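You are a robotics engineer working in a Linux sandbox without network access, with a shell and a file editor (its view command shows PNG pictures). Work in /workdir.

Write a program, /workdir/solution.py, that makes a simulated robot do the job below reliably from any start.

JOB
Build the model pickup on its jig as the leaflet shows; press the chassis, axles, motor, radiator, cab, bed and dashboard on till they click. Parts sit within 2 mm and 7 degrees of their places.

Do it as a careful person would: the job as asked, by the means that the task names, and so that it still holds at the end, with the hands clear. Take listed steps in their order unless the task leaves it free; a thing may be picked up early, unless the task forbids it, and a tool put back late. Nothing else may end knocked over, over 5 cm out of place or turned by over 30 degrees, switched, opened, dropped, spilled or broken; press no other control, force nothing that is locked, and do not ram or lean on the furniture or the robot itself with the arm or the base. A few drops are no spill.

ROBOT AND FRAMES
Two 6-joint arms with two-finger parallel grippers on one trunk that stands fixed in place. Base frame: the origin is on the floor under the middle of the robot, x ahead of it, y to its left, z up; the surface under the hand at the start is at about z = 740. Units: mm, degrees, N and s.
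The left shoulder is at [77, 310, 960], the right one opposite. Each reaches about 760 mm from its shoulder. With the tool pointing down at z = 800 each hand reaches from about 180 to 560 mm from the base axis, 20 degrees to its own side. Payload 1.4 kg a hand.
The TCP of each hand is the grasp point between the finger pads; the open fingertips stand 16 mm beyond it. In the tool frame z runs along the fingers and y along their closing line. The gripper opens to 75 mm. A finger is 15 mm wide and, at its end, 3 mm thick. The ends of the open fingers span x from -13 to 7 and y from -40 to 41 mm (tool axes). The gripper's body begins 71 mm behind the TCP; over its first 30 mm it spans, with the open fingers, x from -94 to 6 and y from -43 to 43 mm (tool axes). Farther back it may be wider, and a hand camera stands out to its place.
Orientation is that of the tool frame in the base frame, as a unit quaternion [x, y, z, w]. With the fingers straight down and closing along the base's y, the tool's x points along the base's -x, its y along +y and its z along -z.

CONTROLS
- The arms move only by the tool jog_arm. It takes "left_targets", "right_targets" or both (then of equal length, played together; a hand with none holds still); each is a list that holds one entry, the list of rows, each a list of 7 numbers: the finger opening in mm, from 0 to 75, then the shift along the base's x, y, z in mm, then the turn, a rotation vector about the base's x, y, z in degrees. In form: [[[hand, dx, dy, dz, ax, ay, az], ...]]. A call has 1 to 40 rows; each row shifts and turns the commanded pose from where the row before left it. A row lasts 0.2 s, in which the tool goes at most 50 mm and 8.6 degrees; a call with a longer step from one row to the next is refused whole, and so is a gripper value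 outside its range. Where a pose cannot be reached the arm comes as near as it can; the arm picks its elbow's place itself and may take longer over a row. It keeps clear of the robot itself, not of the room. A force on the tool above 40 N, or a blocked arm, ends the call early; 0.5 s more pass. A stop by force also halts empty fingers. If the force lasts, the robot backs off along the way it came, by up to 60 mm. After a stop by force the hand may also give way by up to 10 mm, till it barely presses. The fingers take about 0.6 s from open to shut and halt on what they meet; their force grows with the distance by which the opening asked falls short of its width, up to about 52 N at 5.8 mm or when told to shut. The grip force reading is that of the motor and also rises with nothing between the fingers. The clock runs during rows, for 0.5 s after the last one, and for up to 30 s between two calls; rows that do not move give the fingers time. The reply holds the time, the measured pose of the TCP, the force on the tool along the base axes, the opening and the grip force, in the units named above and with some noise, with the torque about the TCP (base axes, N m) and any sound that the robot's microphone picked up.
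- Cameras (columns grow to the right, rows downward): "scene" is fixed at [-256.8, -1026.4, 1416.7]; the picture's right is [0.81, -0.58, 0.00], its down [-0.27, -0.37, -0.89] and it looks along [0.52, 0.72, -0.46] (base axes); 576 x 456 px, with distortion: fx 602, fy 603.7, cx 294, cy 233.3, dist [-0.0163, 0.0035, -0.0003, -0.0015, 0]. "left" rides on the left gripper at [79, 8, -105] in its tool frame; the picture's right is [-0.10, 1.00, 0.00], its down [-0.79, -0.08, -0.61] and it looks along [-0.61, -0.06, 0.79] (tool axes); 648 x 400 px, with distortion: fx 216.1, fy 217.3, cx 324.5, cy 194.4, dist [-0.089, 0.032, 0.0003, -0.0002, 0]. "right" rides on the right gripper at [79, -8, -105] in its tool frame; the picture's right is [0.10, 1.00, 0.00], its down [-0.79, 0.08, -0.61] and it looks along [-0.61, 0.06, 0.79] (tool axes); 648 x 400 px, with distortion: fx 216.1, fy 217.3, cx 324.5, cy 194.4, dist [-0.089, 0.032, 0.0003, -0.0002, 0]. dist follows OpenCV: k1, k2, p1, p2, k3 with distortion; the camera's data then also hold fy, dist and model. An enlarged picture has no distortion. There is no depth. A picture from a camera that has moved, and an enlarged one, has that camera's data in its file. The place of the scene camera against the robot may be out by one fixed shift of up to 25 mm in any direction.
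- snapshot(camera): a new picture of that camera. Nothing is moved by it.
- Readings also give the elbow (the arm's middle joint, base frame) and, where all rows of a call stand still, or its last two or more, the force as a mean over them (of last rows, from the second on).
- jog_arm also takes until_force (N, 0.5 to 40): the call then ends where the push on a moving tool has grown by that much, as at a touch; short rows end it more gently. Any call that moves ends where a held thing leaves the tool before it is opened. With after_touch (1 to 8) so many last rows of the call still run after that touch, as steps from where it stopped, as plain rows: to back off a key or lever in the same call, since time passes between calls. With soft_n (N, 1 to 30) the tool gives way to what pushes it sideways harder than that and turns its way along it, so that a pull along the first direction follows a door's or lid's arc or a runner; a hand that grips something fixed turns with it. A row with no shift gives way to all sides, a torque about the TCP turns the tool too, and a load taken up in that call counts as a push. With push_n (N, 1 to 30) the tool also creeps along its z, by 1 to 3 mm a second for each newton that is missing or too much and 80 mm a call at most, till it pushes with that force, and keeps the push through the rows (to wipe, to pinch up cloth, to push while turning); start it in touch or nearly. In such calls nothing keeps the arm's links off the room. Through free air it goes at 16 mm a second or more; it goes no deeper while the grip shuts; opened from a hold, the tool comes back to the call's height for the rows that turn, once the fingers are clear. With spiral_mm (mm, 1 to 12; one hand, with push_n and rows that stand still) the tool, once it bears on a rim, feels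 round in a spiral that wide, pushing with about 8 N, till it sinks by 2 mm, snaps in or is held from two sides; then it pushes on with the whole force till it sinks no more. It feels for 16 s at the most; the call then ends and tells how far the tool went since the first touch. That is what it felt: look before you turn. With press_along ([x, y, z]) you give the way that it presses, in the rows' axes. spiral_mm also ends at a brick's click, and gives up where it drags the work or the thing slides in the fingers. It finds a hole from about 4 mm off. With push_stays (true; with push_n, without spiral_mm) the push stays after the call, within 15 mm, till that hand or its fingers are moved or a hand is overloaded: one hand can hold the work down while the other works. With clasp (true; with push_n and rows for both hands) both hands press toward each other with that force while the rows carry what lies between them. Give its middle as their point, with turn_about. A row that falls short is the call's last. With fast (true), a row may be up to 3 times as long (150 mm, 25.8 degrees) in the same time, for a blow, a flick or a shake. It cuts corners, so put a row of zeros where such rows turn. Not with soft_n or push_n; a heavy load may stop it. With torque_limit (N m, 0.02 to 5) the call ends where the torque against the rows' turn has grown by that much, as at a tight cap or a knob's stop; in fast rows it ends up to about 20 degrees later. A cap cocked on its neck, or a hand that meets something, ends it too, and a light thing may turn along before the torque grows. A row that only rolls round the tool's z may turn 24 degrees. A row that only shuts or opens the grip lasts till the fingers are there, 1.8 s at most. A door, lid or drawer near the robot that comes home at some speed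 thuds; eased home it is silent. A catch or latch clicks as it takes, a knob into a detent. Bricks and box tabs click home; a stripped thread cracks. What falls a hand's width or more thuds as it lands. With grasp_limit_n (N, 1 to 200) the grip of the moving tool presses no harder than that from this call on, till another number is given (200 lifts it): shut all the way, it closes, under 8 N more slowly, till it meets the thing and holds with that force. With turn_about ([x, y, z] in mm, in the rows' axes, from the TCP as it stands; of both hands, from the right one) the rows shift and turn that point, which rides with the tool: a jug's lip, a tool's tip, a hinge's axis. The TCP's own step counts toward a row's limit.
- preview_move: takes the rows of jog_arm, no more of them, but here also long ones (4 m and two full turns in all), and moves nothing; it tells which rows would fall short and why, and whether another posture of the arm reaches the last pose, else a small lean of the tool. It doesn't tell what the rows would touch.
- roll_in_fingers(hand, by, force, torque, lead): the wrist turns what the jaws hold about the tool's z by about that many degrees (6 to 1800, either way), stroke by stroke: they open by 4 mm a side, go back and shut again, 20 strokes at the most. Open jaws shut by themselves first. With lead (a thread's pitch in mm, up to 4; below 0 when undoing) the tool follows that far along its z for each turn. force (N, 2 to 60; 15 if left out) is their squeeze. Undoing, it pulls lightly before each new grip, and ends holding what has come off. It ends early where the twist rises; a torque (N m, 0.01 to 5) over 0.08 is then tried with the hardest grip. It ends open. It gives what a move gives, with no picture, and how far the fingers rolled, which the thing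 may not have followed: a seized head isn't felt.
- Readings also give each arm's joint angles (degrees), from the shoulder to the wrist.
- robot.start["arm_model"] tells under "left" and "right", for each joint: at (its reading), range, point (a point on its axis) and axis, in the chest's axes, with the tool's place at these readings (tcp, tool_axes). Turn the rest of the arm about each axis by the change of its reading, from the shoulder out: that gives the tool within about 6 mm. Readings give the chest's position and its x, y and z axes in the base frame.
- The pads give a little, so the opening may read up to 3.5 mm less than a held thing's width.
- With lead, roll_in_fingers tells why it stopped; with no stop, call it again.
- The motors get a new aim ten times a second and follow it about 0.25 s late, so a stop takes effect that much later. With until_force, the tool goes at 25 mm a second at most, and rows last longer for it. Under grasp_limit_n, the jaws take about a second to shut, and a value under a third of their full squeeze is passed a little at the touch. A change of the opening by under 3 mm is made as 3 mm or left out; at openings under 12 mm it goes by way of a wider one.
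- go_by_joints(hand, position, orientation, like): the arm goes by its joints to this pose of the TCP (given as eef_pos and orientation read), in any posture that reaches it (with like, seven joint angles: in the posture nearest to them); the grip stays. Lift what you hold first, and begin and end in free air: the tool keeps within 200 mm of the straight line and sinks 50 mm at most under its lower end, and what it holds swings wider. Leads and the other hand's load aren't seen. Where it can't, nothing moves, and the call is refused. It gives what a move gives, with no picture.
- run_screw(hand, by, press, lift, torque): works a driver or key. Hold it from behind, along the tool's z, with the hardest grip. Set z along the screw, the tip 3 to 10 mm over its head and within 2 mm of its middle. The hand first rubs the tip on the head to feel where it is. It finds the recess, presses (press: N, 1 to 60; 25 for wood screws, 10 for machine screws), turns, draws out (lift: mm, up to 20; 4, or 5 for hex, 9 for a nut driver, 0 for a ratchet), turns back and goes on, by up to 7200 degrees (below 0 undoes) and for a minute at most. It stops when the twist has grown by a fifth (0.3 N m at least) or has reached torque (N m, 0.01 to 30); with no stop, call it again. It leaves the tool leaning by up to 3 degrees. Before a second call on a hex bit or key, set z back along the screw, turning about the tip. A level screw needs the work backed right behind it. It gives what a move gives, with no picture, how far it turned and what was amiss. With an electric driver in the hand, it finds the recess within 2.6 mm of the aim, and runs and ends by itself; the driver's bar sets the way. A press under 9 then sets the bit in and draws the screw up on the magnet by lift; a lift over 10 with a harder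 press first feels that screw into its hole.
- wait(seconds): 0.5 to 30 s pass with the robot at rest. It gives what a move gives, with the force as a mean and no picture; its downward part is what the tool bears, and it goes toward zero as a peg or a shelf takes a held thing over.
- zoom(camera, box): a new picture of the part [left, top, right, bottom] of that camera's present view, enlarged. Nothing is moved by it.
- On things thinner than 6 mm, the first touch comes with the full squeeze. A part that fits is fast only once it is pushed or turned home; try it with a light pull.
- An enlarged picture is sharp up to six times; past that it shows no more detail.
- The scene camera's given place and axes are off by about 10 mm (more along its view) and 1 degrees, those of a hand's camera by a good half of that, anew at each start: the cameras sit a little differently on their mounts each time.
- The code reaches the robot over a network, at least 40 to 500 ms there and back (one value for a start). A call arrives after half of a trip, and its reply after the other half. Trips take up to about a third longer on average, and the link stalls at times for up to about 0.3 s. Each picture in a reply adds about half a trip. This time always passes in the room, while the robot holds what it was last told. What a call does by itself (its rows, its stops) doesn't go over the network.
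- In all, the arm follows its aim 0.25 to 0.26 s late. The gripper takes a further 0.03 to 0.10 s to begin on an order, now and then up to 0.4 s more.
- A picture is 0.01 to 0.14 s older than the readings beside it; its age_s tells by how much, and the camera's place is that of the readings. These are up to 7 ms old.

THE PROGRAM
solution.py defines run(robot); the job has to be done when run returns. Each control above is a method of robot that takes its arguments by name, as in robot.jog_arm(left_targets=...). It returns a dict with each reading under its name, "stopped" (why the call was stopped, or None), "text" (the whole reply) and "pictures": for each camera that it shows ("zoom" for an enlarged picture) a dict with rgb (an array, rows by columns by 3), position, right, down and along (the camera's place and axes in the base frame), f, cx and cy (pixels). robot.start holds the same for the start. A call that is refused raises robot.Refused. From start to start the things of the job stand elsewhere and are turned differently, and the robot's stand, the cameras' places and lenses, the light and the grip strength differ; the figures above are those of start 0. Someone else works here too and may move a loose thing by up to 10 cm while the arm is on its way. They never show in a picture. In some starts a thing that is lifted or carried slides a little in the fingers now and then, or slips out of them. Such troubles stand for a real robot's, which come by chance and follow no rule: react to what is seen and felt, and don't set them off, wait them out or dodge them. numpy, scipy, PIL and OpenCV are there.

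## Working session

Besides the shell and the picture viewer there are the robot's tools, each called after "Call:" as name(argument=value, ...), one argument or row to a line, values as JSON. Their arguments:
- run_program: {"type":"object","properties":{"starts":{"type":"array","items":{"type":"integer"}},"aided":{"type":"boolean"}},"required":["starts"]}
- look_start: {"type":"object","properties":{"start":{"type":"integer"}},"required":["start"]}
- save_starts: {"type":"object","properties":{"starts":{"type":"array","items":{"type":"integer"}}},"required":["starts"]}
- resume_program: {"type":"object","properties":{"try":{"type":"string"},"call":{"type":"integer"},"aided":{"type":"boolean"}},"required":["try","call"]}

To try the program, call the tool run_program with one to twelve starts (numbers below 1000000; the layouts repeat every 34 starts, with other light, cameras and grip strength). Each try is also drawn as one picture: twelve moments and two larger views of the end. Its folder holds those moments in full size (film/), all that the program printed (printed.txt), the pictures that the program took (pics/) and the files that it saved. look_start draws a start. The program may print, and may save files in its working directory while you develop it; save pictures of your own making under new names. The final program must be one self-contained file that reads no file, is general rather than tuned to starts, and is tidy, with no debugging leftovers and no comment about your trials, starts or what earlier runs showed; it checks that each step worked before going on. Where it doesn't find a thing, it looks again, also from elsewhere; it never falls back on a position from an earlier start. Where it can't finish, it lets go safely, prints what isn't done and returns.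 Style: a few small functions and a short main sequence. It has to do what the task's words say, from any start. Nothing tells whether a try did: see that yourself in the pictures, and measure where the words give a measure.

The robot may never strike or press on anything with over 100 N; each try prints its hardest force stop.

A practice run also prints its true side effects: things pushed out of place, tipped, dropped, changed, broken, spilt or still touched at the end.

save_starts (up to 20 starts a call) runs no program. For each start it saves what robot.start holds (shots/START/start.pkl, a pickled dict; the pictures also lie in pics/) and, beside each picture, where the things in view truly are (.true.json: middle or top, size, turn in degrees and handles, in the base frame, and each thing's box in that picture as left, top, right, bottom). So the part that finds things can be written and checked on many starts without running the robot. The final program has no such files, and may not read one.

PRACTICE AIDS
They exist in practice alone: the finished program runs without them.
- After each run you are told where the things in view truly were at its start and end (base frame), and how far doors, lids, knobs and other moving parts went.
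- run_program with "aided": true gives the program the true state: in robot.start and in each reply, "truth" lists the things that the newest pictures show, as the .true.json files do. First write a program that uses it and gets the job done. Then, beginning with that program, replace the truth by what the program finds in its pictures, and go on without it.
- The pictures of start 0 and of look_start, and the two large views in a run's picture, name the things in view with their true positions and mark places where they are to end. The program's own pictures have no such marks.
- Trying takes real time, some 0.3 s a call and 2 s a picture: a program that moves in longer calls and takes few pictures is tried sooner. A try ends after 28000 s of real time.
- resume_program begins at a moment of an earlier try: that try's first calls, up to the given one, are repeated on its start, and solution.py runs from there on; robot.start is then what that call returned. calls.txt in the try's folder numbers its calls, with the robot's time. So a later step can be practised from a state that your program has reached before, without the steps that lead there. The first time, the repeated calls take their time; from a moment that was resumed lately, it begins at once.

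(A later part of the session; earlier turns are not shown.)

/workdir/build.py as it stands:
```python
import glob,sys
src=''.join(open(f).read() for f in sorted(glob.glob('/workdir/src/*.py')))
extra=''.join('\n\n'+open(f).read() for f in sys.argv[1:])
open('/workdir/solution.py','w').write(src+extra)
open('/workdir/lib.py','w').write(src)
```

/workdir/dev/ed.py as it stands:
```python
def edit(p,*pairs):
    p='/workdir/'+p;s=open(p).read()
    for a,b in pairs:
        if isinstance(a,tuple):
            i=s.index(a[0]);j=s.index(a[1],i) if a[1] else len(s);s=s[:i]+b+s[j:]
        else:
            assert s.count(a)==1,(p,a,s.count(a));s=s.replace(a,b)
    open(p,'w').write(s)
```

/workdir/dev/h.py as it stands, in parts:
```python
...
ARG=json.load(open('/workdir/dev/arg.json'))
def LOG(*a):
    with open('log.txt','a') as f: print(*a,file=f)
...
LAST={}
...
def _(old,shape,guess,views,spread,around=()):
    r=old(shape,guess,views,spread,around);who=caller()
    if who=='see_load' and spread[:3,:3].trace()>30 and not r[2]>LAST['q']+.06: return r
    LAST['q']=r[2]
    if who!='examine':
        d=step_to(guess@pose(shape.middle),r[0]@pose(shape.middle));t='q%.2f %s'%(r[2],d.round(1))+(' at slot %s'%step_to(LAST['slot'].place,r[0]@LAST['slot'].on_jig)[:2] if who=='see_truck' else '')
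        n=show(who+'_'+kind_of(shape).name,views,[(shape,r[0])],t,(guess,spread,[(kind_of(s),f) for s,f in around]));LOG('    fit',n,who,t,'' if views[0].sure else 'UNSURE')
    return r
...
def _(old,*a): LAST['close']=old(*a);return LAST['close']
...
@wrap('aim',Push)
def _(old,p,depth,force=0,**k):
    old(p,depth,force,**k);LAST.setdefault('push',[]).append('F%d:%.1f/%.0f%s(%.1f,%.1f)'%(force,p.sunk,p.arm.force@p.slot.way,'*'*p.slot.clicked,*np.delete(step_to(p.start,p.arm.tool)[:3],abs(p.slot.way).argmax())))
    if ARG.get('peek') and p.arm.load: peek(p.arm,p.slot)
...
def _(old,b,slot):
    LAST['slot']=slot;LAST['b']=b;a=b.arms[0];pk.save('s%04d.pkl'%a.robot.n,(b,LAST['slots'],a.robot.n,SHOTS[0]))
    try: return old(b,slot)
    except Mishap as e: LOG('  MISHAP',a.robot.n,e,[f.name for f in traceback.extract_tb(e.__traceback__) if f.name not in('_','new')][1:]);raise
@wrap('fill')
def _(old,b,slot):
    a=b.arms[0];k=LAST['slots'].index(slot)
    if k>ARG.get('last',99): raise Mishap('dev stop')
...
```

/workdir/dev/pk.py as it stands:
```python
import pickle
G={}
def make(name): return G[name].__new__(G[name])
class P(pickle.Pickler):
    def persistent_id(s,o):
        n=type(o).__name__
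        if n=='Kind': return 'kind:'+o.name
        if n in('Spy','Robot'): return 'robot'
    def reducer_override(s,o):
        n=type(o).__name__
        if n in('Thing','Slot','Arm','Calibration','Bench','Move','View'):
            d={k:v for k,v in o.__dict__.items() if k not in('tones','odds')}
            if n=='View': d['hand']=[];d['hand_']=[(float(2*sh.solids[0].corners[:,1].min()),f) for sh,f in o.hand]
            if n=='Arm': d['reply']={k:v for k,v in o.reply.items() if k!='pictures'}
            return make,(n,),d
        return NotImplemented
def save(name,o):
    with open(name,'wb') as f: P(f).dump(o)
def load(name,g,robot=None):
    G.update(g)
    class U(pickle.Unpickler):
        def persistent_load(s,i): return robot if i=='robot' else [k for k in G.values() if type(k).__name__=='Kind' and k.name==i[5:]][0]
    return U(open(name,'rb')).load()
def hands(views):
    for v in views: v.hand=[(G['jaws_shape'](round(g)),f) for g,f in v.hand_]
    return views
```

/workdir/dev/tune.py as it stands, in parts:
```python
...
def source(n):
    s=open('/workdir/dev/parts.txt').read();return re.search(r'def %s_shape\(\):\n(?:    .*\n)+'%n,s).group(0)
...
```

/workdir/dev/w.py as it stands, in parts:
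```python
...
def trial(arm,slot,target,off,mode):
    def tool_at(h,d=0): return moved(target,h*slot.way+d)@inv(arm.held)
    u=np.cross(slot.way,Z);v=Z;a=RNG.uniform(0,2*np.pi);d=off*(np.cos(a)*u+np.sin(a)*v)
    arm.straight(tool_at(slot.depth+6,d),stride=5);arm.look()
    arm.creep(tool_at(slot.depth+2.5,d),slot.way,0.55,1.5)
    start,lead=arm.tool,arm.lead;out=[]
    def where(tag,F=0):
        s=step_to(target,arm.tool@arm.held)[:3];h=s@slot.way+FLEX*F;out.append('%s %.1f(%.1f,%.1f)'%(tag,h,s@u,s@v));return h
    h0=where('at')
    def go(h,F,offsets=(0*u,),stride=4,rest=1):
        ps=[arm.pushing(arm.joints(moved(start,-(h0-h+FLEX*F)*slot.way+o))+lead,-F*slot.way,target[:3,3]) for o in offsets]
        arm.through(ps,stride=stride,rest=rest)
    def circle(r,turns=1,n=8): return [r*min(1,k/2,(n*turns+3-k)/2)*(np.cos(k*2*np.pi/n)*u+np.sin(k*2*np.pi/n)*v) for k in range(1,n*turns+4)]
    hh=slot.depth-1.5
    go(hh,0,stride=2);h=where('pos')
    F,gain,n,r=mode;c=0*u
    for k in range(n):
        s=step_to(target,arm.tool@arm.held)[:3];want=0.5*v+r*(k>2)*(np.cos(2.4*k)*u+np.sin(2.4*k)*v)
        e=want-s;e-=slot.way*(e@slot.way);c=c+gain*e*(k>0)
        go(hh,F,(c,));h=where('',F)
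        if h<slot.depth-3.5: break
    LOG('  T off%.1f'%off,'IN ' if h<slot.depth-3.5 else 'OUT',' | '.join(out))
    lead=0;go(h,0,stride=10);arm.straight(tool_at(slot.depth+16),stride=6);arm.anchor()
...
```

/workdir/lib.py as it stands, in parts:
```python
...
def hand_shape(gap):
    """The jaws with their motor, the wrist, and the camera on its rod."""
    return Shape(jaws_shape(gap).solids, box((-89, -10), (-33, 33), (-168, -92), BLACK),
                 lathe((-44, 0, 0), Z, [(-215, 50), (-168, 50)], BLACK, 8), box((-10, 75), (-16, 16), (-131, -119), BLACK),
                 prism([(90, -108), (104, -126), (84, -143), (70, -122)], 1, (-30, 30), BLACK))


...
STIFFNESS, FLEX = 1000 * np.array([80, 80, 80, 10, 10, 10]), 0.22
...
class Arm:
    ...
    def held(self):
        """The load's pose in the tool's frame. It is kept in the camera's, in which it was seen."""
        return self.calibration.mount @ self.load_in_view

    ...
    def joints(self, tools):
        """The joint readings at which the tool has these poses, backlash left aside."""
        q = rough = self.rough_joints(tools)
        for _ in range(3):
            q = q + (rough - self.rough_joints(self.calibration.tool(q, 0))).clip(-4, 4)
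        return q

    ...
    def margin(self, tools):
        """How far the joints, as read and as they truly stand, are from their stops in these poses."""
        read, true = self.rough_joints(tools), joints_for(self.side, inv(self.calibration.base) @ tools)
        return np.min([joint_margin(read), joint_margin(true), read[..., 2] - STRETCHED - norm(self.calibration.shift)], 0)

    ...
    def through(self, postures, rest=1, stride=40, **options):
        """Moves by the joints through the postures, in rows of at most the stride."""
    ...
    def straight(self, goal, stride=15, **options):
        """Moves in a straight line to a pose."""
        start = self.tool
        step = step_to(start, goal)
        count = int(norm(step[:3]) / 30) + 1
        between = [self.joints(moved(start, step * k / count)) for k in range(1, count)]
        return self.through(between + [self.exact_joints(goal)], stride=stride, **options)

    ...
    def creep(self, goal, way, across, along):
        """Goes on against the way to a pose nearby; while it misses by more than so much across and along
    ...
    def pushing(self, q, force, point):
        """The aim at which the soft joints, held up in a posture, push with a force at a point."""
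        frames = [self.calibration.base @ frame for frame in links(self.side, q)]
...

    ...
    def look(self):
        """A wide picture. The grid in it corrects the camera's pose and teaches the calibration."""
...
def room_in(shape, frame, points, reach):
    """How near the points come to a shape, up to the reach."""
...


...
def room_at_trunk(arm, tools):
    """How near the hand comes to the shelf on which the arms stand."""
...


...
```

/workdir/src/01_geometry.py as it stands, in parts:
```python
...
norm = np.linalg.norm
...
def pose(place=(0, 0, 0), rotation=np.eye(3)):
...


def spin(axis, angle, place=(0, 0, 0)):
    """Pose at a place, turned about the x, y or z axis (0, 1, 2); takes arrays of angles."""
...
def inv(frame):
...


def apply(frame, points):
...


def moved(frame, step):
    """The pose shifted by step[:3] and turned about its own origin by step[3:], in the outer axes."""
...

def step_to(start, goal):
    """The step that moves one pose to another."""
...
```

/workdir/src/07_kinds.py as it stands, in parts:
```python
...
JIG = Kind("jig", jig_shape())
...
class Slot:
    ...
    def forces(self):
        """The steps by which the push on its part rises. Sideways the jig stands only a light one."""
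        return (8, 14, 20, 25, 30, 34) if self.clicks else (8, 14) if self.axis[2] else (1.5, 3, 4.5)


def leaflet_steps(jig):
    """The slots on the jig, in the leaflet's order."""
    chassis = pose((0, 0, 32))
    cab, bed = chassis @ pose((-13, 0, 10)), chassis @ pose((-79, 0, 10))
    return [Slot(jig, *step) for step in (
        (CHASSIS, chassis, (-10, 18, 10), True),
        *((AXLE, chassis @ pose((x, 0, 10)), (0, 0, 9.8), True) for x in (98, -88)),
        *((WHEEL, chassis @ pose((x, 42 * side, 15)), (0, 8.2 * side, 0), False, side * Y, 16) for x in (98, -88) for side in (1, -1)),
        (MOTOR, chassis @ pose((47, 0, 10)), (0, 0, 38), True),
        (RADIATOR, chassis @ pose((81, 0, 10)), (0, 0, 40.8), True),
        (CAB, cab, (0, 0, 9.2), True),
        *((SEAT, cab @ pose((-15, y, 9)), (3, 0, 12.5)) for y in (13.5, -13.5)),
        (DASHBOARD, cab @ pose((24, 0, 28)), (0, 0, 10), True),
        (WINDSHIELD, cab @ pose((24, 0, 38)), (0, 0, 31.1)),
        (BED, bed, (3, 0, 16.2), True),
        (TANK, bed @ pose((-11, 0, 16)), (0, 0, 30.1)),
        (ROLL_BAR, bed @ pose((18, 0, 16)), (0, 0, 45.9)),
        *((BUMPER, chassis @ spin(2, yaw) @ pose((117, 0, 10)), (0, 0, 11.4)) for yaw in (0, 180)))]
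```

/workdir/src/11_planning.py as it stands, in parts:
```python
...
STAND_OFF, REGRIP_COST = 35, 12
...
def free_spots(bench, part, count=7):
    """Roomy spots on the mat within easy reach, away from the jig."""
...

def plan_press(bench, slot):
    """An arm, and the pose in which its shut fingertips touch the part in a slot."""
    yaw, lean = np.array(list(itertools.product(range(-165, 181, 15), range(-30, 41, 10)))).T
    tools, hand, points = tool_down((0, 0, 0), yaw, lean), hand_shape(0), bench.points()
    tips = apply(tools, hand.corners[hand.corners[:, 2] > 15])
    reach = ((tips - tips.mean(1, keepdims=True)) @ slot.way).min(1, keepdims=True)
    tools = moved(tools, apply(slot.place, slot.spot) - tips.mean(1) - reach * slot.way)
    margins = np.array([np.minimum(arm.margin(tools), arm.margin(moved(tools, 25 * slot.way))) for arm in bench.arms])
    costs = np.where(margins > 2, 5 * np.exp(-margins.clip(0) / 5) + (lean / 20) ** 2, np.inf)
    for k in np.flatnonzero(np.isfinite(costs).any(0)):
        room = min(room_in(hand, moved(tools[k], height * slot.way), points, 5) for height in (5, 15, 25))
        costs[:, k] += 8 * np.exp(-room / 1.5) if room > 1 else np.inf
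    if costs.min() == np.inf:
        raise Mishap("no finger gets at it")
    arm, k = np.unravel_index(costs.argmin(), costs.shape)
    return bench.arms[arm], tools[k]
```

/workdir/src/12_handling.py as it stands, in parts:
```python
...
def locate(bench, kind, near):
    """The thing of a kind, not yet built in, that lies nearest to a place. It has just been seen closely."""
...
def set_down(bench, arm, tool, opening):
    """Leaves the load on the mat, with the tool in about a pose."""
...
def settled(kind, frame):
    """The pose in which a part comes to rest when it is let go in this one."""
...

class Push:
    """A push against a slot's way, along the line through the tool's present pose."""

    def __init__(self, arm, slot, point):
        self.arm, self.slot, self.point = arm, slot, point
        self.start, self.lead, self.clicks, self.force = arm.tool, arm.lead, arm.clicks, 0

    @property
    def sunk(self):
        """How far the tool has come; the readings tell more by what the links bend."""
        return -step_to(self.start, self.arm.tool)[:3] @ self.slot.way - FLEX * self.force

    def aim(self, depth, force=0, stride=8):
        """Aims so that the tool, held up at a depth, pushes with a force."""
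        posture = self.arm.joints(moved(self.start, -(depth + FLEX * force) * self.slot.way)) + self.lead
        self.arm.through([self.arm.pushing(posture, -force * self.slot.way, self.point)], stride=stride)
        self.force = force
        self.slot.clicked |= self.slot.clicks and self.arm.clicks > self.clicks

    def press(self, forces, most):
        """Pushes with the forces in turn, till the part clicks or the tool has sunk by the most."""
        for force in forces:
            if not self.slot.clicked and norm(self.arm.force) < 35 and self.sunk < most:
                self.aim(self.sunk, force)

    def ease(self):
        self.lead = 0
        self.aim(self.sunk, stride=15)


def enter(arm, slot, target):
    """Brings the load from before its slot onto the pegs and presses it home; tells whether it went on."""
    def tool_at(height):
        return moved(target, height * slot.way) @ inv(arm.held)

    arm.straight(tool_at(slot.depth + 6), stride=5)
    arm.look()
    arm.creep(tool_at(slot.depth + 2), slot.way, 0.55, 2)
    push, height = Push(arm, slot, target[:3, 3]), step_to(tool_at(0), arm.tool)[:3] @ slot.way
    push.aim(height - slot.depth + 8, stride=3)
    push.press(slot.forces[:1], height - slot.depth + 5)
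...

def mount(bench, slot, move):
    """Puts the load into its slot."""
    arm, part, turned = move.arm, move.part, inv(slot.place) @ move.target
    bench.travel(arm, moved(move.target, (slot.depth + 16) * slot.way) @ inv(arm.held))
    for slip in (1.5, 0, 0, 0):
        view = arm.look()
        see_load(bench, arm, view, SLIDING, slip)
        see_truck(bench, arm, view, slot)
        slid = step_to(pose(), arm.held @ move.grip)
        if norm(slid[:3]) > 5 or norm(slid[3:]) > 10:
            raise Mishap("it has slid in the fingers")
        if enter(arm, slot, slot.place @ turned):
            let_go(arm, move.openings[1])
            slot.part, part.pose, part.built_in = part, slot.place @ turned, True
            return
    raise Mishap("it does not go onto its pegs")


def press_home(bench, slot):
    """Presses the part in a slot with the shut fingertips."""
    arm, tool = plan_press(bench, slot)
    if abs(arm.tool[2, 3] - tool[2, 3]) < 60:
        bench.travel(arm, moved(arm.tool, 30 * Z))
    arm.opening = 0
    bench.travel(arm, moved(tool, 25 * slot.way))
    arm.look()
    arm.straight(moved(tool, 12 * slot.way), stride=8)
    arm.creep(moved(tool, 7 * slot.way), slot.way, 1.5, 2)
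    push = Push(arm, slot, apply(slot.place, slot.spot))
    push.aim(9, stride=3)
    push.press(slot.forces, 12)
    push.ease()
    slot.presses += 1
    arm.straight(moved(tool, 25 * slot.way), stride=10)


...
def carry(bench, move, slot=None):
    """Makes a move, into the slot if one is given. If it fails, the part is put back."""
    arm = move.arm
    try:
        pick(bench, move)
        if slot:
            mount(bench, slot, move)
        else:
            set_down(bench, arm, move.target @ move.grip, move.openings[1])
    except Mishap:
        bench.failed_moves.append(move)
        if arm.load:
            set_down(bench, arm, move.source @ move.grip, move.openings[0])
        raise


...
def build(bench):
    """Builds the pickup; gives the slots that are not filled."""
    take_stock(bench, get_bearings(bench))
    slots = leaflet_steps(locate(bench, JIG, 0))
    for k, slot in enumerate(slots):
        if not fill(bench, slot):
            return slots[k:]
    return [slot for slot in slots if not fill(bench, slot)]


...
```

```bash
cd /workdir && cat src/09_finding.py
```

```text
# ---------------------------------------------------------------- finding things

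# Mean and spread of log(red / green), log(blue / green) and log(green), each against the mat's.
PAINTS = np.array([(-0.11, -0.37, -0.7, 0.05, 0.10, 0.55), (-0.11, -0.40, 0.7, 0.05, 0.07, 0.30), (-0.09, -0.33, 0.2, 0.06, 0.16, 0.60),
                   (-0.12, -0.36, 0.4, 0.05, 0.09, 0.55), (1.00, -0.45, -0.7, 0.45, 0.28, 0.70), (0.12, -1.40, 0.0, 0.13, 0.45, 0.80),
                   (0.15, -0.85, 0.1, 0.09, 0.17, 0.65), (0.02, -0.65, 0.2, 0.10, 0.14, 0.80), (-0.5, -0.08, 0.2, 0.15, 0.11, 0.60),
                   (-0.23, -0.30, 0.1, 0.08, 0.13, 0.45)], np.float32)
BACKGROUNDS = np.array([(0, 0, 0, 0.035, 0.07, 0.25), (0.02, 0.06, -0.5, 0.04, 0.08, 0.3), (-0.02, -0.62, 0.6, 0.05, 0.09, 0.3)], np.float32)
EDGE_WAYS = np.r_[spin(2, np.arange(8) * 22.5)[:, :3, 0], [Z]]
CELL, LEVEL = 2, 3
RIMS = (-X, 0, 0), (Y, MAT_HALF_WIDTH, 0), (-Y, MAT_HALF_WIDTH, 0), (-X, TABLE_RIM, -MAT_THICKNESS)


def paint_odds(view):
    """For each pixel and paint, how much more it looks like that paint than like the bare bench (0 to 1);
    last, how much it looks like the bare bench."""
    if not hasattr(view, "odds"):
        red, green, blue = np.moveaxis(np.log(cv2.GaussianBlur(view.rgb, (0, 0), 0.7).astype(np.float32) + 4) - view.mat, -1, 0)
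        hues = red - green, blue - green, green
        *paints, lit, shaded, wood = (np.exp(-0.5 * sum(((hue - mean) / spread) ** 2 for hue, mean, spread in zip(hues, row, row[3:])))
                                      for row in np.r_[PAINTS, BACKGROUNDS])
        bare = 3 * (lit + shaded + wood)
        view.odds = (255 * np.dstack([paint / (paint + bare * (k != WOOD) + 0.05) for k, paint in enumerate(paints)]
                                     + [bare / (bare + 0.1)])).astype(np.uint8)
    return view.odds


def clues(view):
    """The paints' odds and the strength of edges along each of the edge ways, as planes of a picture, all
    weighed by how well the pixels see the bench; last, that weight."""
    rows, columns = np.indices(view.size[::-1], np.float32)
    rays = unit(np.dstack([(np.dstack([columns, rows]) - view.centre) / view.focal, 1 + 0 * rows])).astype(np.float32)
    down = -rays @ view.camera[2, :3].astype(np.float32)
    weight = np.clip((down - 0.4) / 0.35, 0, 1) * down * np.float32(view.focal[0] / view.camera[2, 3])
    weight *= cv2.erode(view.shown, np.ones((7, 7)))
    dx, dy = (cv2.Sobel(tones(view), -1, *order, scale=1 / 8) for order in ((1, 0), (0, 1)))
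    xx, yy, xy = ((a * b).sum(2) for a, b in ((dx, dx), (dy, dy), (dx, dy)))
    strength, angle = np.sqrt(xx + yy), np.arctan2(2 * xy, xx - yy) / 2
    strength = np.maximum(strength - 0.6 * cv2.blur(strength, (9, 9)) - 0.015, 0)
    across = unit(np.cross(rays, np.dstack([-np.sin(angle), np.cos(angle), 0 * angle])))
    ways = (EDGE_WAYS @ view.camera[:3, :3]).T.astype(np.float32)
    match = np.maximum(1 - (across @ ways) ** 2 / (0.16 * (1.02 - (rays @ ways) ** 2)), 0)
    width = 2 * round(1.2 * view.focal[0] / view.camera[2, 3]) + 1
    edges = cv2.dilate(match * (255 * strength / (strength + 0.04))[..., None], cv2.getStructuringElement(cv2.MORPH_ELLIPSE, (width, width)))
    return np.dstack([paint_odds(view), edges, 1 + 0 * rows]) * weight[..., None]


class Space:
    """What the views show, on average, in each cell of the space just over a part of the bench."""

    def __init__(self, views, low, high):
        self.low, size = np.array(low, float), tuple(np.subtract(high, low).astype(int) // CELL)
        self.places = np.dstack(np.meshgrid(*(start + CELL * np.arange(count) for start, count in zip(low, size))))
        heights = np.arange(-MAT_THICKNESS, 49, LEVEL)
        sums = np.zeros((len(heights), size[1], size[0], len(PAINTS) + len(EDGE_WAYS) + 2), np.float32)
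        for view in map(View.straightened, views):
            planes, lens = clues(view), view.lens @ inv(view.camera)[:3]
            for total, z in zip(sums, heights):
                warp = lens @ np.array([[CELL, 0, low[0]], [0, CELL, low[1]], [0, 0, z], [0, 0, 1]])
                total += cv2.warpPerspective(planes, warp, size, flags=cv2.INTER_LINEAR | cv2.WARP_INVERSE_MAP)
        means = np.moveaxis(sums[..., :-1] / (sums[..., -1:] + 0.1), -1, 1).astype(np.uint8)
        self.ground, steps = ground(self.places), MAT_THICKNESS // LEVEL
        self.cells = np.ascontiguousarray(np.where(self.ground == 0, means[steps:], means[:-steps]))
        self.seen = (sums[steps, ..., -1] > 0.3) & (self.places[..., 0] > -TABLE_RIM - 12)

    def beside(self, things, margin):
        """The cells that lie by a margin outside of the things' footprints."""
        covered = np.zeros(self.seen.shape, np.uint8)
        for thing in things:
            cv2.fillConvexPoly(covered, np.rint((thing.footprint - self.low) / CELL).astype(np.int32), 1)
        return cv2.distanceTransform(1 - covered, cv2.DIST_L2, 3) > margin / CELL

    def unexplained(self, things):
        """The cells in or near which there is something other than the things."""
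        bare = cv2.erode(self.cells[1:5, len(PAINTS)].min(0), np.ones((3, 3))) > 150
        return self.seen & ~bare & self.beside(things, 4)

    def clutter(self, things):
        """Points of whatever else stands here: no view sees the bare bench through them."""
        solid = (self.cells[1:, len(PAINTS)] < 25) & self.seen & self.beside(things, 12) & (self.places[..., 0] > 5 - TABLE_RIM)
        solid = np.array([cv2.morphologyEx(level.astype(np.uint8), cv2.MORPH_OPEN, np.ones((3, 3))) for level in solid])
        levels = np.cumprod(solid, 0).sum(0)[::2, ::2]
        tops = np.where(levels == len(solid), 90, (levels + 1) * LEVEL) * (levels > 0)
        return np.vstack([np.c_[self.places[::2, ::2][tops > z], np.full((tops > z).sum(), z + 3)] for z in range(0, 90, 6)])

    def match(self, marks, yaws, cells):
        """The mean of the planes at the marks (x, y, z, plane), turned by the yaws and set at the cells."""
        turns, which = np.unique(yaws, return_inverse=True)
        dx, dy, level = np.moveaxis(np.rint(apply(spin(2, turns), marks[:, :3]) / (CELL, CELL, LEVEL)), -1, 0)
        first = len(PAINTS) + 1
        planes = np.where((marks[:, 3] >= first) & (marks[:, 3] < first + 8),
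                          first + np.rint(marks[:, 3] - first + turns[:, None] / 22.5) % 8, marks[:, 3])
        offsets = (np.stack([level, planes, dy, dx], -1) @ self.cells.strides).astype(np.int32)
        total = np.zeros(np.broadcast_shapes(which.shape, cells.shape), np.int16)
        for offset in offsets.T:
            total += self.cells.take(offset[which] + cells, mode="clip")
        return total / np.float32(255 * len(marks))

    def scores(self, kind, rest, wanted):
        """For the wanted cells, how well a kind of thing in one of its rests fits there, and at which yaw."""
        frame, marks = kind.rests[rest][0], pattern(kind, rest)
        alike = np.sum((frame @ kind.turns)[:, 2, :3] @ frame[2, :3] > 0.99)
        yaws = np.linspace(0, 360 / alike, int(np.clip(1.6 * kind.shape.radius, 36, 120) / alike) + 2)[:-1, None]
        cells = np.flatnonzero(wanted).astype(np.int32)[None]
        for every, keep in ((12, 40000), (4, 6000), (1, 6000)):
            on_edges, on_skin, beside = (self.match(some[every // 2::every], yaws, cells) for some in marks)
            score = (on_edges + 0.5 * (on_skin - beside)).ravel()
            best = np.argpartition(-score, min(keep, len(score) - 1))[:keep]
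            yaws, cells = (np.broadcast_to(values, on_edges.shape).ravel()[best] for values in (yaws, cells))
        order = np.argsort(score[best])
        found = np.zeros((2, wanted.size))
        found[:, cells[order]] = score[best][order], yaws[order]
        return found.reshape(2, *wanted.shape)

    def guesses(self, kind, wanted, count):
        """The most likely poses of a kind of thing with its middle over the wanted cells."""
        paint = np.bincount(pattern(kind, 0)[1][:, 3].astype(int)).argmax()
        width = 2 * int(kind.shape.radius / CELL / 2) + 1
        wanted = wanted & (cv2.dilate(self.cells[1:8, paint].max(0), np.ones((width, width))) > 60)
        found = []
        for rest, (frame, _) in enumerate(kind.rests if wanted.any() else ()):
            score, yaw = self.scores(kind, rest, wanted)
            found += [(score[at] + 0.03 * (rest == 0), spin(2, yaw[at], (*self.places[at], self.ground[at])) @ frame)
                      for at in map(tuple, np.argwhere((score > 0.25) & (score >= cv2.dilate(score, np.ones((9, 9))))))]
        return sorted(found, key=lambda guess: -guess[0])[:count]


def spread_out(rows, weights, count):
    """So many of the rows, drawn evenly by their weights."""
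    return rows[np.searchsorted(np.cumsum(weights), (np.arange(count) + 0.5) / count * weights.sum())]


@lru_cache(None)
def pattern(kind, rest):
    """Marks (x, y, z, plane) for a thing at rest as seen from above: on its edges, on its skin, and beside it."""
    shape, frame = kind.shape, kind.rests[rest][0]
    ways = np.r_[[Z], (spin(2, np.arange(15, 360, 60)) @ spin(1, 30))[:, :3, 2]]
    eyes = apply(inv(frame), 1000 * ways)
    edges = np.vstack([shape.seen_edges(eye) for eye in eyes])
    along, places = edges[:, 4:7] @ frame[:3, :3].T, apply(frame, edges[:, :3])
    upright = abs(along[:, 2]) > 0.85
    way = np.where(upright, 8, np.degrees(np.arctan2(along[:, 1], along[:, 0])) / 22.5 % 8 * 0.999)
    weights = edges[:, 3] * np.where(upright, 0.5, abs(along[:, 2]) < 0.45) * (places[:, 2] < 48)
    on_edges = spread_out(np.c_[places, len(PAINTS) + 1 + way], weights, 80)
    skins = [shape.seen_skin(eye, 3) for eye in eyes]
    weights = np.concatenate([skin[:, 3:6] @ unit(eye) for skin, eye in zip(skins, eyes)]).clip(0)
    skin = np.vstack(skins)
    places = apply(frame, skin[:, :3])
    on_skin = spread_out(np.c_[places, skin[:, 7]], weights * (places[:, 2] < 48), 50)
    beside = np.repeat(on_edges[:, :3], 8, 0) + 5 * np.tile(spin(2, np.arange(0, 360, 45))[:, :3, 0], (len(on_edges), 1))
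    covered = np.mean([shape.hides(apply(inv(frame), beside - 100 * way), eye) for way, eye in zip(ways, eyes)], 0)
    paint = np.bincount(on_skin[:, 3].astype(int)).argmax()
    return on_edges, on_skin, spread_out(np.c_[beside, np.full(len(beside), paint)], (covered < 0.3) * (1 - covered), 40)


def best_views(views, points, count):
    """The views that together show the points best: sharply, wholly and from different sides."""
    middle = points.mean(0)
    ways = np.array([view.camera[:3, 3] - middle for view in views]).reshape(-1, 3)
    worth = np.array([view.focal[0] * view.inside(view.pixels(points)).mean() ** 3 for view in views]) / norm(ways, axis=1)
    worth = np.sqrt(worth) * np.clip(unit(ways)[:, 2] - 0.2, 0.01, 0.5)
    checked, chosen = np.zeros(len(views), bool), []
    while len(chosen) < count and worth.max(initial=0) > 0.02:
        k = worth.argmax()
        if checked[k]:
            chosen.append(views[k])
            worth *= 1 - np.exp(12 * (unit(ways) @ unit(ways[k]) - 1))
        else:
            worth[k] *= in_sight(views[k], points, ()).mean() ** 3
            checked[k] = True
    return chosen


def paint_support(shape, frame, views, around):
    """How well the pictures' colours agree with those of the shape, from 0 to 1."""
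    total = np.array([0, 1e-6])
    for view in views:
        eye = apply(inv(frame), view.camera[:3, 3])
        skin = shape.seen_skin(eye, len(shape.skin) // 400 + 1)
        skin = skin[in_sight(view, apply(frame, skin[:, :3]), around)]
        column, row = np.rint(view.pixels(apply(frame, skin[:, :3]))).astype(int).T
        weight = (skin[:, 3:6] * unit(eye - skin[:, :3])).sum(1)
        total += weight @ paint_odds(view)[row, column, skin[:, 7].astype(int)] / 255, weight.sum()
    return total[0] / total[1]


def ways_to_lie(shape, frame):
    """A pose, and the same tipped over the mat's rim or the table's edge if it is near them; each with its doubt."""
    middle, found = apply(frame, shape.middle), []
    corners = apply(frame, shape.outline)
    for outward, rim, height in RIMS:
        beyond = corners @ outward - rim
        if beyond.min() < 4 and middle @ outward - rim > -6:
            for tilt in (0, 11, 22):
                tipped = stepped(shape, frame, np.r_[0, 0, 0, tilt * np.cross(Z, outward)])
                lowest = (apply(tipped, shape.outline)[:, 2].min() + MAT_THICKNESS) if tilt and not height else 0
                found.append((moved(tipped, -lowest * Z), doubt(2.5, 2.5, 2.5, 5, 5, 6)))
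    loose = np.clip(shape.radius / 25, 1.5, 6)
    spread = doubt(loose, loose, 2 if shape is WHEEL.shape else 0.6, *np.minimum((1, 1, 5), np.array((50, 50, 200)) / shape.radius))
    return found or [(frame @ pose(shift * Y), spread) for shift in (range(-50, 51, 20) if shape is LEAFLET.shape else (0,))]


def examine(kind, guess, views, around, count=4):
    """The thing that fits the views best near a guess, with the quality of its fit."""
    shape, fits = kind.shape, []
    points = Thing(kind, guess).samples
    views = best_views(views, points[points[:, 2] < 120], count)
    for start, spread in ways_to_lie(shape, guess) if views else ():
        frame, _, support = fit(shape, start, views, spread, around)
        fits.append(Thing(kind, frame, np.nan_to_num(support) + 0.3 * (paint_support(shape, frame, views, around) - 0.6)))
    return max(fits, key=lambda thing: thing.quality, default=Thing(kind, guess))


def clash(first, second):
    """Whether two things cannot both be there."""
    (low, high), (other_low, other_high) = first.heights, second.heights
    if {first.kind, second.kind} == {WHEEL, RACK} or low > other_high or other_low > high:
        return False
    shared = cv2.intersectConvexConvex(first.footprint, second.footprint)[0]
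    return shared > 0.25 * min(cv2.contourArea(first.footprint), cv2.contourArea(second.footprint))


def choose(candidates, missing):
    """The candidates that together explain the pictures best, with no more of a kind than are missing."""
    candidates = [thing for thing in candidates if thing.quality > 0.45]
    if not candidates:
        return []
    rows = [[thing.kind is kind for thing in candidates] for kind in missing]
    rows += [[thing in pair for thing in candidates] for pair in itertools.combinations(candidates, 2) if clash(*pair)]
    most = [*missing.values(), *[1] * (len(rows) - len(missing))]
    gains = np.array([thing.evidence for thing in candidates])
    taken = milp(-gains, integrality=1, bounds=(0, 1), constraints=(np.array(rows, float), 0, most)).x
    return [thing for thing, share in zip(candidates, taken) if share > 0.5]


def find_things(space, views, missing, known):
    """Finds things, so many of each kind as are missing, beside those that are known."""
    candidates, found = [], []
    for _ in range(3):
        there = known + found
        for kind, count in missing.items():
            wanted = space.unexplained([thing for thing in there if (thing.kind, kind) != (RACK, WHEEL)]) if kind.grips else space.seen
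            for _, guess in space.guesses(kind, wanted, count + 2):
                candidate = examine(kind, guess, views, [(thing.kind.shape, thing.pose) for thing in there])
                if not any(clash(candidate, thing) for thing in known):
                    candidates.append(candidate)
        found = choose(candidates, missing)
        if sum(thing.quality > 0.57 for thing in found) == sum(missing.values()):
            break
    return found
```

```bash
cd /workdir && python - <<'EOF'
import sys;sys.path.insert(0,'dev')
from ed import edit
edit('dev/w.py',("want=0.5*v+r*(k>2)*(np.cos(2.4*k)*u+np.sin(2.4*k)*v)","want=ARG.get('bias',0)*v"),
("go(hh,F,(c,));h=where('',F)","go(hh,F,[c+o for o in circle(r+0.3*k,1,6)] if k else (c,));h=where('',F)"))
EOF
cat > dev/arg.json <<'EOF'
{"state":"030_start11/s0409.pkl","last":5,"offs":[0,0,0,0.7,0.7,0.7,1.4,1.4,1.4],"bias":0.5,
"modes":[[2.5,0.8,8,2],[2.5,0.8,8,3.5]]}
EOF
python build.py dev/h.py dev/w.py
```

```text
(no output)
```

Call:
resume_program(
  try="030_start11",
  call=409,
)

```text
start 11: the program ran to its end; ended at 858 s after 249 calls; force stops 0; side effects: tr wheel0 is still touched; picture: runs/034_start11/film.png
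truly, at the start (base frame, mm): chrome truck bumper middle [282.0, 311.0, 754.0], turned 118.0 degrees; whitewall wheel middle [384.0, 311.0, 773.0], turned -90.0 degrees; whitewall wheel middle [430.0, 311.0, 773.0], turned -90.0 degrees; chrome truck bumper middle [302.0, 177.0, 754.0], turned -106.0 degrees; whitewall wheel middle [476.0, 311.0, 773.0], turned -90.0 degrees; whitewall wheel middle [522.0, 311.0, 773.0], turned -90.0 degrees; tan bucket seat middle [249.0, -246.0, 763.0], turned -165.0 degrees; tan bucket seat middle [521.0, 39.0, 763.0], turned -59.0 degrees; chrome windshield middle [398.0, -224.0, 761.0], turned -111.0 degrees; chrome roll bar middle [254.0, -293.0, 769.0], turned 125.0 degrees; white fuel tank middle [319.0, -311.0, 760.0], turned 2.0 degrees; black chassis middle [323.0, 10.0, 754.0], turned -90.0 degrees; gray axle middle [372.0, -28.0, 751.0], turned -176.0 degrees; gray axle middle [472.0, 175.0, 751.0], turned 14.0 degrees; yellow truck motor middle [383.0, 205.0, 765.0], turned -90.0 degrees; chrome radiator shell middle [264.0, 28.0, 753.0], turned -141.0 degrees
truly, at the end (base frame, mm): chrome truck bumper middle [282.0, 311.0, 754.0], turned 118.0 degrees; whitewall wheel middle [383.0, -76.0, 793.0], turned -89.0 degrees; whitewall wheel middle [411.0, 108.0, 793.0], turned -90.0 degrees; chrome truck bumper middle [302.0, 177.0, 754.0], turned -106.0 degrees; whitewall wheel middle [496.0, 108.0, 793.0], turned -90.0 degrees; whitewall wheel middle [516.0, 311.0, 773.0], turned -90.0 degrees; tan bucket seat middle [249.0, -246.0, 763.0], turned -165.0 degrees; tan bucket seat middle [521.0, 39.0, 763.0], turned -59.0 degrees; chrome windshield middle [398.0, -224.0, 761.0], turned -111.0 degrees; chrome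 roll bar middle [254.0, -293.0, 769.0], turned 125.0 degrees; white fuel tank middle [319.0, -311.0, 760.0], turned 2.0 degrees; black chassis middle [454.0, 10.0, 786.0], turned -90.0 degrees; gray axle middle [455.0, -78.0, 793.0], turned 90.0 degrees; gray axle middle [453.0, 108.0, 793.0], turned 90.0 degrees; yellow truck motor middle [383.0, 205.0, 765.0], turned -90.0 degrees; chrome radiator shell middle [264.0, 28.0, 753.0], turned -141.0 degrees
```

```bash
cd /workdir && grep -E "MODE|  T |!!" $(ls -d runs/* | tail -1)/log.txt | cut -c1-270
```

```text
MODE [2.5, 0.8, 8, 2]
  T off0.0 IN  at 18.4(-0.2,0.4) | pos 16.1(-0.8,0.8) |  3.6(-0.2,0.7)
  T off0.0 IN  at 17.4(0.2,0.4) | pos 17.0(0.1,0.9) |  4.1(0.1,2.0)
  T off0.0 IN  at 18.8(0.2,-0.4) | pos 16.5(-1.7,0.2) |  15.7(-1.2,-1.2) |  15.4(-0.2,-2.8) |  14.7(0.4,0.5) |  1.3(-0.1,1.4)
  T off0.7 IN  at 18.5(0.3,-0.1) | pos 16.3(-0.8,-1.1) |  15.7(-0.4,-2.2) |  15.5(0.0,-2.5) |  15.5(0.3,-0.7) |  1.2(-0.4,1.4)
  T off0.7 IN  at 18.3(-0.2,1.1) | pos 16.3(-0.4,0.2) |  2.3(-0.1,1.1)
  T off0.7 IN  at 18.5(-0.6,0.8) | pos 15.8(-0.8,0.4) |  4.7(0.0,0.8)
  T off1.4 IN  at 17.4(1.0,-0.8) | pos 16.2(0.4,-1.6) |  16.1(0.3,-3.9) |  15.9(1.0,-1.0) |  2.1(-0.3,1.5)
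  T off1.4 IN  at 18.1(-1.0,0.7) | pos 16.4(-0.9,-1.1) |  15.5(-0.6,-1.4) |  15.1(-0.3,-1.6) |  9.0(0.0,1.2)
  T off1.4 IN  at 18.3(-1.1,0.2) | pos 16.4(-1.6,-1.4) |  15.5(-1.1,-3.1) |  15.3(-0.6,-2.0) |  15.3(-0.0,-0.1) |  1.2(0.3,1.4)
MODE [2.5, 0.8, 8, 3.5]
  T off0.0 IN  at 17.9(0.2,-0.0) | pos 16.5(0.4,-0.1) |  14.8(0.6,0.3) |  2.0(0.0,1.1)
  T off0.0 IN  at 18.6(-0.0,0.2) | pos 16.4(-1.4,-0.3) |  16.0(-1.6,-1.4) |  15.8(1.2,-1.1) |  2.3(-1.0,2.0)
  T off0.0 IN  at 19.2(0.1,-0.0) | pos 16.1(-0.1,0.4) |  14.6(0.3,0.6) |  2.6(-1.3,1.9)
  T off0.7 IN  at 18.4(-0.0,0.4) | pos 16.9(-1.2,-0.3) |  15.8(-0.8,-2.9) |  6.7(0.1,1.1)
  T off0.7 IN  at 18.7(0.2,-0.4) | pos 16.5(-1.0,-0.4) |  15.6(-0.5,-1.7) |  15.5(1.8,-2.7) |  1.5(-0.2,1.3)
  T off0.7 IN  at 18.3(-0.3,1.0) | pos 16.5(-1.6,0.7) |  15.9(-1.2,-1.1) |  5.2(-0.2,1.8)
  T off1.4 IN  at 18.7(-1.0,0.5) | pos 16.8(-2.3,0.2) |  15.9(-1.1,-1.8) |  16.1(-0.4,-1.3) |  1.8(0.1,1.5)
  T off1.4 IN  at 17.9(0.6,1.5) | pos 16.2(-0.2,1.1) |  2.7(0.4,1.1)
  T off1.4 IN  at 17.2(-1.4,1.1) | pos 16.2(-2.0,1.5) |  15.7(-1.9,-2.2) |  8.1(1.0,1.5)
```

```bash
cd /workdir && python - <<'EOF'
import sys;sys.path.insert(0,'dev')
from ed import edit
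edit('src/12_handling.py',(("class Push:","def mount("),'''class Push:
    """A push against a slot's way, from the tool's present pose. It is to bring a point that rides with the tool to a goal."""

    def __init__(self, arm, slot, rider, goal):
        self.arm, self.slot, self.rider, self.goal = arm, slot, rider, goal
        self.lead, self.clicks, self.force = arm.lead, arm.clicks, 0
        self.end = moved(arm.tool, -self.height * slot.way)

    @property
    def off(self):
        return apply(self.arm.tool, self.rider) - self.goal

    @property
    def height(self):
        """How far there is to go; the readings tell less by what the links bend."""
        return self.off @ self.slot.way + FLEX * self.force

    def aim(self, height, force=0, stride=8, sway=(0 * Z,)):
        """Aims so that the tool, held up at a height, pushes with a force, while it sways through some offsets."""
        postures = self.arm.joints(moved(self.end, (height - FLEX * force) * self.slot.way + np.array(sway))) + self.lead
        self.arm.through([self.arm.pushing(q, -force * self.slot.way, self.goal) for q in postures], stride=stride)
        self.force = force
        self.slot.clicked |= self.slot.clicks and self.arm.clicks > self.clicks

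    def seek(self, tips):
        """Rubs a part over the tips of its pegs, steering it toward them; tells whether it slid on."""
        way, force = self.slot.way, self.slot.forces[0]
        circle = apply(spin(2, np.arange(9) * 60), X) * np.c_[[0.5, 1, 1, 1, 1, 1, 1, 0.5, 0]]
        circle = Rotation.align_vectors([way], [Z])[0].apply(circle)
        self.aim(tips - 1.5, stride=2)
        self.aim(tips - 1.5, force, stride=4)
        for radius in np.linspace(2.5, 5, 6):
            if self.height > tips - 2.7:
                self.end = moved(self.end, -0.8 * (self.off - way * (self.off @ way)))
                self.aim(tips - 1.5, force, 6, radius * circle)
        return self.height <= tips - 2.7

    def press(self):
        """Pushes harder step by step, till the part clicks or has gone as far as it can."""
        for force in self.slot.forces[1:]:
            if not self.slot.clicked and norm(self.arm.force) < 35 and self.height > -3:
                self.aim(min(self.height, 3), force)

    def ease(self):
        self.end, self.lead = moved(self.arm.tool, -self.height * self.slot.way), 0
        self.aim(self.height + FLEX * self.force, stride=15)


def enter(arm, slot, target):
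    """Brings the load from before its slot onto the pegs and presses it home; tells whether it went on."""
    def tool_at(height):
        return moved(target, height * slot.way) @ inv(arm.held)

    arm.straight(tool_at(slot.depth + 6), stride=5)
    arm.look()
    arm.creep(tool_at(slot.depth + 2), slot.way, 0.55, 2)
    push = Push(arm, slot, arm.held[:3, 3], target[:3, 3])
    entered = push.seek(slot.depth)
    if entered:
        push.press()
    push.ease()
    if not entered:
        arm.straight(tool_at(slot.depth + 16), stride=8)
    return entered


'''),
('''    push = Push(arm, slot, apply(slot.place, slot.spot))
    push.aim(9, stride=3)
    push.press(slot.forces, 12)
''','''    spot = apply(slot.place, slot.spot)
    push = Push(arm, slot, apply(inv(tool), spot), spot)
    push.aim(-1, stride=3)
    push.press()
'''),
("set_down(bench, arm, move.source @ move.grip, move.openings[0])","set_down(bench, arm, plan_put_back(bench, move), move.openings[0])"),
("""    slots = leaflet_steps(locate(bench, JIG, 0))
""","""    jig = locate(bench, JIG, 0)
    jig.pose = settled(JIG, jig.pose)
    slots = leaflet_steps(jig)
"""))
edit('src/11_planning.py',("def plan_press(",'''def plan_put_back(bench, move):
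    """The tool's pose in which to leave a part after a move has failed: held as it was found, at a roomy spot on the mat."""
    arm, points = move.arm, bench.points(move.part)
    lying = moved(move.source, -np.r_[move.source[:2, 3], apply(move.source, move.part.kind.shape.outline)[:, 2].min()])
    spots = np.r_[free_spots(bench, move.part), [move.source[:3, 3] * (1, 1, 0)]]
    frames = (spin(2, np.arange(0, 360, 30), spots[:, None]) @ lying).reshape(-1, 4, 4)

    def room(frame):
        tool = frame @ move.grip
        return min(room_in(move.part.kind.shape, frame, points, 15), room_in(hand_shape(move.openings[0]), tool, points, 15),
                   room_at_trunk(arm, tool), arm.margin(tool), arm.margin(moved(tool, STAND_OFF * Z)))

    return max(frames, key=room) @ move.grip


def plan_press('''))
edit('src/07_kinds.py',("(8, 14, 20, 25, 30, 34) if self.clicks else (8, 14) if self.axis[2] else (1.5, 3, 4.5)","(4, 8, 14, 20, 25, 30, 34) if self.clicks else (4, 8, 14) if self.axis[2] else (2.5, 2.5, 4)"),
("pose((0, 0, 32))","pose((0, 0, 32.1))"),("42 * side, 15))","42 * side, 15.3))"))
edit('dev/h.py',("def _(old,p,depth,force=0,**k):\n    old(p,depth,force,**k);","def _(old,p,depth,force=0,*a,**k):\n    old(p,depth,force,*a,**k);"),
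("(force,p.sunk,","(force,p.height,"),("*np.delete(step_to(p.start,p.arm.tool)[:3],abs(p.slot.way).argmax())","*np.delete(p.off,abs(p.slot.way).argmax())"))
EOF
cat src/01_geometry.py | sed -n 1,70p
```

```text
"""Builds the model pickup on its jig.

The world frame is that of the cutting mat: the origin lies in the middle of its near edge, x points
away from the robot, y to the left, z up from its top. The mat's grid tells where a hand's camera
truly is, and shape models of the parts, fitted to the edges in the pictures, tell where the parts are.
Lengths are in mm, angles in degrees.
"""
import itertools
from dataclasses import dataclass, field
from functools import cached_property, lru_cache

import cv2
import numpy as np
from scipy.optimize import milp
from scipy.spatial import ConvexHull, cKDTree
from scipy.spatial.transform import Rotation

cv2.setNumThreads(1)
norm = np.linalg.norm
X, Y, Z = np.eye(3)


# ---------------------------------------------------------------- poses

def turn(vector):
    """Rotation matrix of a rotation vector."""
    return Rotation.from_rotvec(np.radians(np.array(vector, float))).as_matrix()


def turn_of(matrix):
    """Rotation vector of a rotation matrix or of a pose."""
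    return np.degrees(Rotation.from_matrix(matrix[..., :3, :3]).as_rotvec())


def pose(place=(0, 0, 0), rotation=np.eye(3)):
    place, rotation = np.asarray(place, float), np.asarray(rotation)
    out = np.zeros(np.broadcast_shapes(place.shape[:-1], rotation.shape[:-2]) + (4, 4))
    out[..., :3, :3], out[..., :3, 3], out[..., 3, 3] = rotation, place, 1
    return out


def spin(axis, angle, place=(0, 0, 0)):
    """Pose at a place, turned about the x, y or z axis (0, 1, 2); takes arrays of angles."""
    angle = np.radians(angle)
    out = np.zeros(np.shape(angle) + (3, 3))
    i, j = (axis + 1) % 3, (axis + 2) % 3
    out[..., axis, axis] = 1
    out[..., i, i] = out[..., j, j] = np.cos(angle)
    out[..., j, i], out[..., i, j] = np.sin(angle), -np.sin(angle)
    return pose(place, out)


def inv(frame):
    back = np.swapaxes(frame[..., :3, :3], -1, -2)
    return pose(-(back @ frame[..., :3, 3:])[..., 0], back)


def apply(frame, points):
    return np.asarray(points, float) @ np.swapaxes(frame[..., :3, :3], -1, -2) + (
        frame[..., None, :3, 3] if frame.ndim > 2 else frame[:3, 3])


def moved(frame, step):
    """The pose shifted by step[:3] and turned about its own origin by step[3:], in the outer axes."""
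    step = np.asarray(step, float)
    rotation = frame[..., :3, :3] if step.shape[-1] == 3 else turn(step[..., 3:]) @ frame[..., :3, :3]
    return pose(frame[..., :3, 3] + step[..., :3], rotation)


def step_to(start, goal):
```

```bash
cd /workdir && python - <<'EOF'
import sys;sys.path.insert(0,'dev')
from ed import edit
edit('src/12_handling.py',('''        self.end, self.lead = moved(self.arm.tool, -self.height * self.slot.way), 0
        self.aim(self.height + FLEX * self.force, stride=15)
''','''        self.arm.straight(moved(self.arm.tool, FLEX * self.force * self.slot.way))
'''))
edit('dev/h.py',("""    except Mishap as e: LOG('  MISHAP',a.robot.n,e,[f.name for f in traceback.extract_tb(e.__traceback__) if f.name not in('_','new')][1:]);raise""",
"""    except Mishap as e:
        LOG('  MISHAP',a.robot.n,e,[f.name for f in traceback.extract_tb(e.__traceback__) if f.name not in('_','new')][1:]);LAST['bad']=LAST.get('bad',0)+1
        if LAST['bad']>ARG.get('bad',5): LOG('GIVE UP');raise SystemExit
        raise"""))
EOF
echo '{"state":"030_start11/s0409.pkl","bad":3,"do":"b.move_truck(settled(JIG,b.truck[0].pose))\nfor s,t in zip(slots,leaflet_steps(b.truck[0])): s.on_jig=t.on_jig"}' > dev/arg.json; python build.py dev/h.py
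```

```text
(no output)
```

Call:
resume_program(
  try="030_start11",
  call=409,
)

```text
start 11: the program crashed; ended at 498 s after 0 calls; force stops 0; side effects: none; picture: runs/035_start11/film.png
truly, at the start (base frame, mm): chrome truck bumper middle [282.0, 311.0, 754.0], turned 118.0 degrees; whitewall wheel middle [384.0, 311.0, 773.0], turned -90.0 degrees; whitewall wheel middle [430.0, 311.0, 773.0], turned -90.0 degrees; chrome truck bumper middle [302.0, 177.0, 754.0], turned -106.0 degrees; whitewall wheel middle [476.0, 311.0, 773.0], turned -90.0 degrees; whitewall wheel middle [522.0, 311.0, 773.0], turned -90.0 degrees; tan bucket seat middle [249.0, -246.0, 763.0], turned -165.0 degrees; tan bucket seat middle [521.0, 39.0, 763.0], turned -59.0 degrees; chrome windshield middle [398.0, -224.0, 761.0], turned -111.0 degrees; chrome roll bar middle [254.0, -293.0, 769.0], turned 125.0 degrees; white fuel tank middle [319.0, -311.0, 760.0], turned 2.0 degrees; black chassis middle [323.0, 10.0, 754.0], turned -90.0 degrees; gray axle middle [372.0, -28.0, 751.0], turned -176.0 degrees; gray axle middle [472.0, 175.0, 751.0], turned 14.0 degrees; yellow truck motor middle [383.0, 205.0, 765.0], turned -90.0 degrees; chrome radiator shell middle [264.0, 28.0, 753.0], turned -141.0 degrees
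truly, at the end (base frame, mm): chrome truck bumper middle [282.0, 311.0, 754.0], turned 118.0 degrees; whitewall wheel middle [380.0, 311.0, 773.0], turned -90.0 degrees; whitewall wheel middle [411.0, 108.0, 793.0], turned -90.0 degrees; chrome truck bumper middle [302.0, 177.0, 754.0], turned -106.0 degrees; whitewall wheel middle [495.0, 108.0, 793.0], turned -90.0 degrees; whitewall wheel middle [518.0, 311.0, 773.0], turned -90.0 degrees; tan bucket seat middle [249.0, -246.0, 763.0], turned -165.0 degrees; tan bucket seat middle [521.0, 39.0, 763.0], turned -59.0 degrees; chrome windshield middle [398.0, -224.0, 761.0], turned -111.0 degrees; chrome roll bar middle [254.0, -293.0, 769.0], turned 125.0 degrees; white fuel tank middle [319.0, -311.0, 760.0], turned 2.0 degrees; black chassis middle [453.0, 10.0, 786.0], turned -90.0 degrees; gray axle middle [453.0, -78.0, 793.0], turned 90.0 degrees; gray axle middle [453.0, 108.0, 793.0], turned 90.0 degrees; yellow truck motor middle [383.0, 205.0, 765.0], turned -90.0 degrees; chrome radiator shell middle [264.0, 28.0, 753.0], turned -141.0 degrees
5,  0. ,  0.9,  0. ],
        [ 0. , -1. ,  0. ,  0. ],
        [ 0.9,  0. , -0.5,  0. ],
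        [ 0. ,  0. ,  0. ,  1. ]],

       [[ 0.7,  0. ,  0.7,  0. ],
        [ 0. , -1. ,  0. ,  0. ],
        [ 0.7,  0. , -0.7,  0. ],
        [ 0. ,  0. ,  0. ,  1. ]],

       [[ 0.9,  0. ,  0.5,  0. ],
        [ 0. , -1. ,  0. ,  0. ],
        [ 0.5,  0. , -0.9,  0. ],
        [ 0. ,  0. ,  0. ,  1. ]],

       [[ 1. ,  0. ,  0.3,  0. ],
        [ 0. , -1. ,  0. ,  0. ],
        [ 0.3,  0. , -1. ,  0. ],
        [ 0. ,  0. ,  0. ,  1. ]],

       [[ 1. ,  0. ,  0. ,  0. ],
        [ 0. , -1. ,  0. ,  0. ],
        [ 0. ,  0. , -1. ,  0. ],
        [ 0. ,  0. ,  0. ,  1. ]],

       [[ 1. ,  0. , -0.3,  0. ],
        [ 0. , -1. ,  0. ,  0. ],
        [-0.3, -0. , -1. ,  0. ],
        [ 0. ,  0. ,  0. ,  1. ]],

       [[ 0.9,  0. , -0.5,  0. ],
        [ 0. , -1. ,  0. ,  0. ],
        [-0.5, -0. , -0.9,  0. ],
        [ 0. ,  0. ,  0. ,  1. ]],

       [[ 0.7,  0. , -0.7,  0. ],
        [ 0. , -1. ,  0. ,  0. ],
        [-0.7, -0. , -0.7,  0. ],
        [ 0. ,  0. ,  0. ,  1. ]],

       [[ 0.5,  0. , -0.9,  0. ],
        [ 0. , -1. ,  0. ,  0. ],
        [-0.9, -0. , -0.5,  0. ],
        [ 0. ,  0. ,  0. ,  1. ]],

       [[ 0.3,  0. , -1. ,  0. ],
        [ 0. , -1. ,  0. ,  0. ],
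        [-1. , -0. , -0.3,  0. ],
        [ 0. ,  0. ,  0. ,  1. ]],

       [[ 0. ,  0. , -1. ,  0. ],
        [ 0. , -1. ,  0. ,  0. ],
        [-1. , -0. , -0. ,  0. ],
        [ 0. ,  0. ,  0. ,  1. ]],

       [[-0.3, -0. , -1. ,  0. ],
        [ 0. , -1. ,  0. ,  0. ],
        [-1. , -0. ,  0.3,  0. ],
        [ 0. ,  0. ,  0. ,  1. ]],

       [[-0.5, -0. , -0.9,  0. ],
        [ 0. , -1. ,  0. ,  0. ],
        [-0.9, -0. ,  0.5,  0. ],
        [ 0. ,  0. ,  0. ,  1. ]],

       [[-0.7, -0. , -0.7,  0. ],
        [ 0. , -1. ,  0. ,  0. ],
        [-0.7, -0. ,  0.7,  0. ],
        [ 0. ,  0. ,  0. ,  1. ]],

       [[-0.9, -0. , -0.5,  0. ],
        [ 0. , -1. ,  0. ,  0. ],
        [-0.5, -0. ,  0.9,  0. ],
        [ 0. ,  0. ,  0. ,  1. ]],

       [[-1. , -0. , -0.3,  0. ],
        [ 0. , -1. ,  0. ,  0. ],
        [-0.3, -0. ,  1. ,  0. ],
        [ 0. ,  0. ,  0. ,  1. ]]]), grips=((array([1., 0., 0.]), 46, 0, (0, 0, 0)),)), pose=array([[ -0. ,   1. ,  -0. , 258.1],
       [ -1. ,  -0. ,  -0. ,  98.3],
       [  0. ,  -0. ,   1. ,  47. ],
       [  0. ,   0. ,   0. ,   1. ]]), quality=np.float64(0.7669643293759243), built_in=True), clicked=False, presses=0) is not in list
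```

```bash
cd /workdir && cut -c1-230 $(ls -d runs/* | tail -1)/log.txt
```

```text
jig [215.8   0.4   0. ] [ 0.  -0.  89.8]
```

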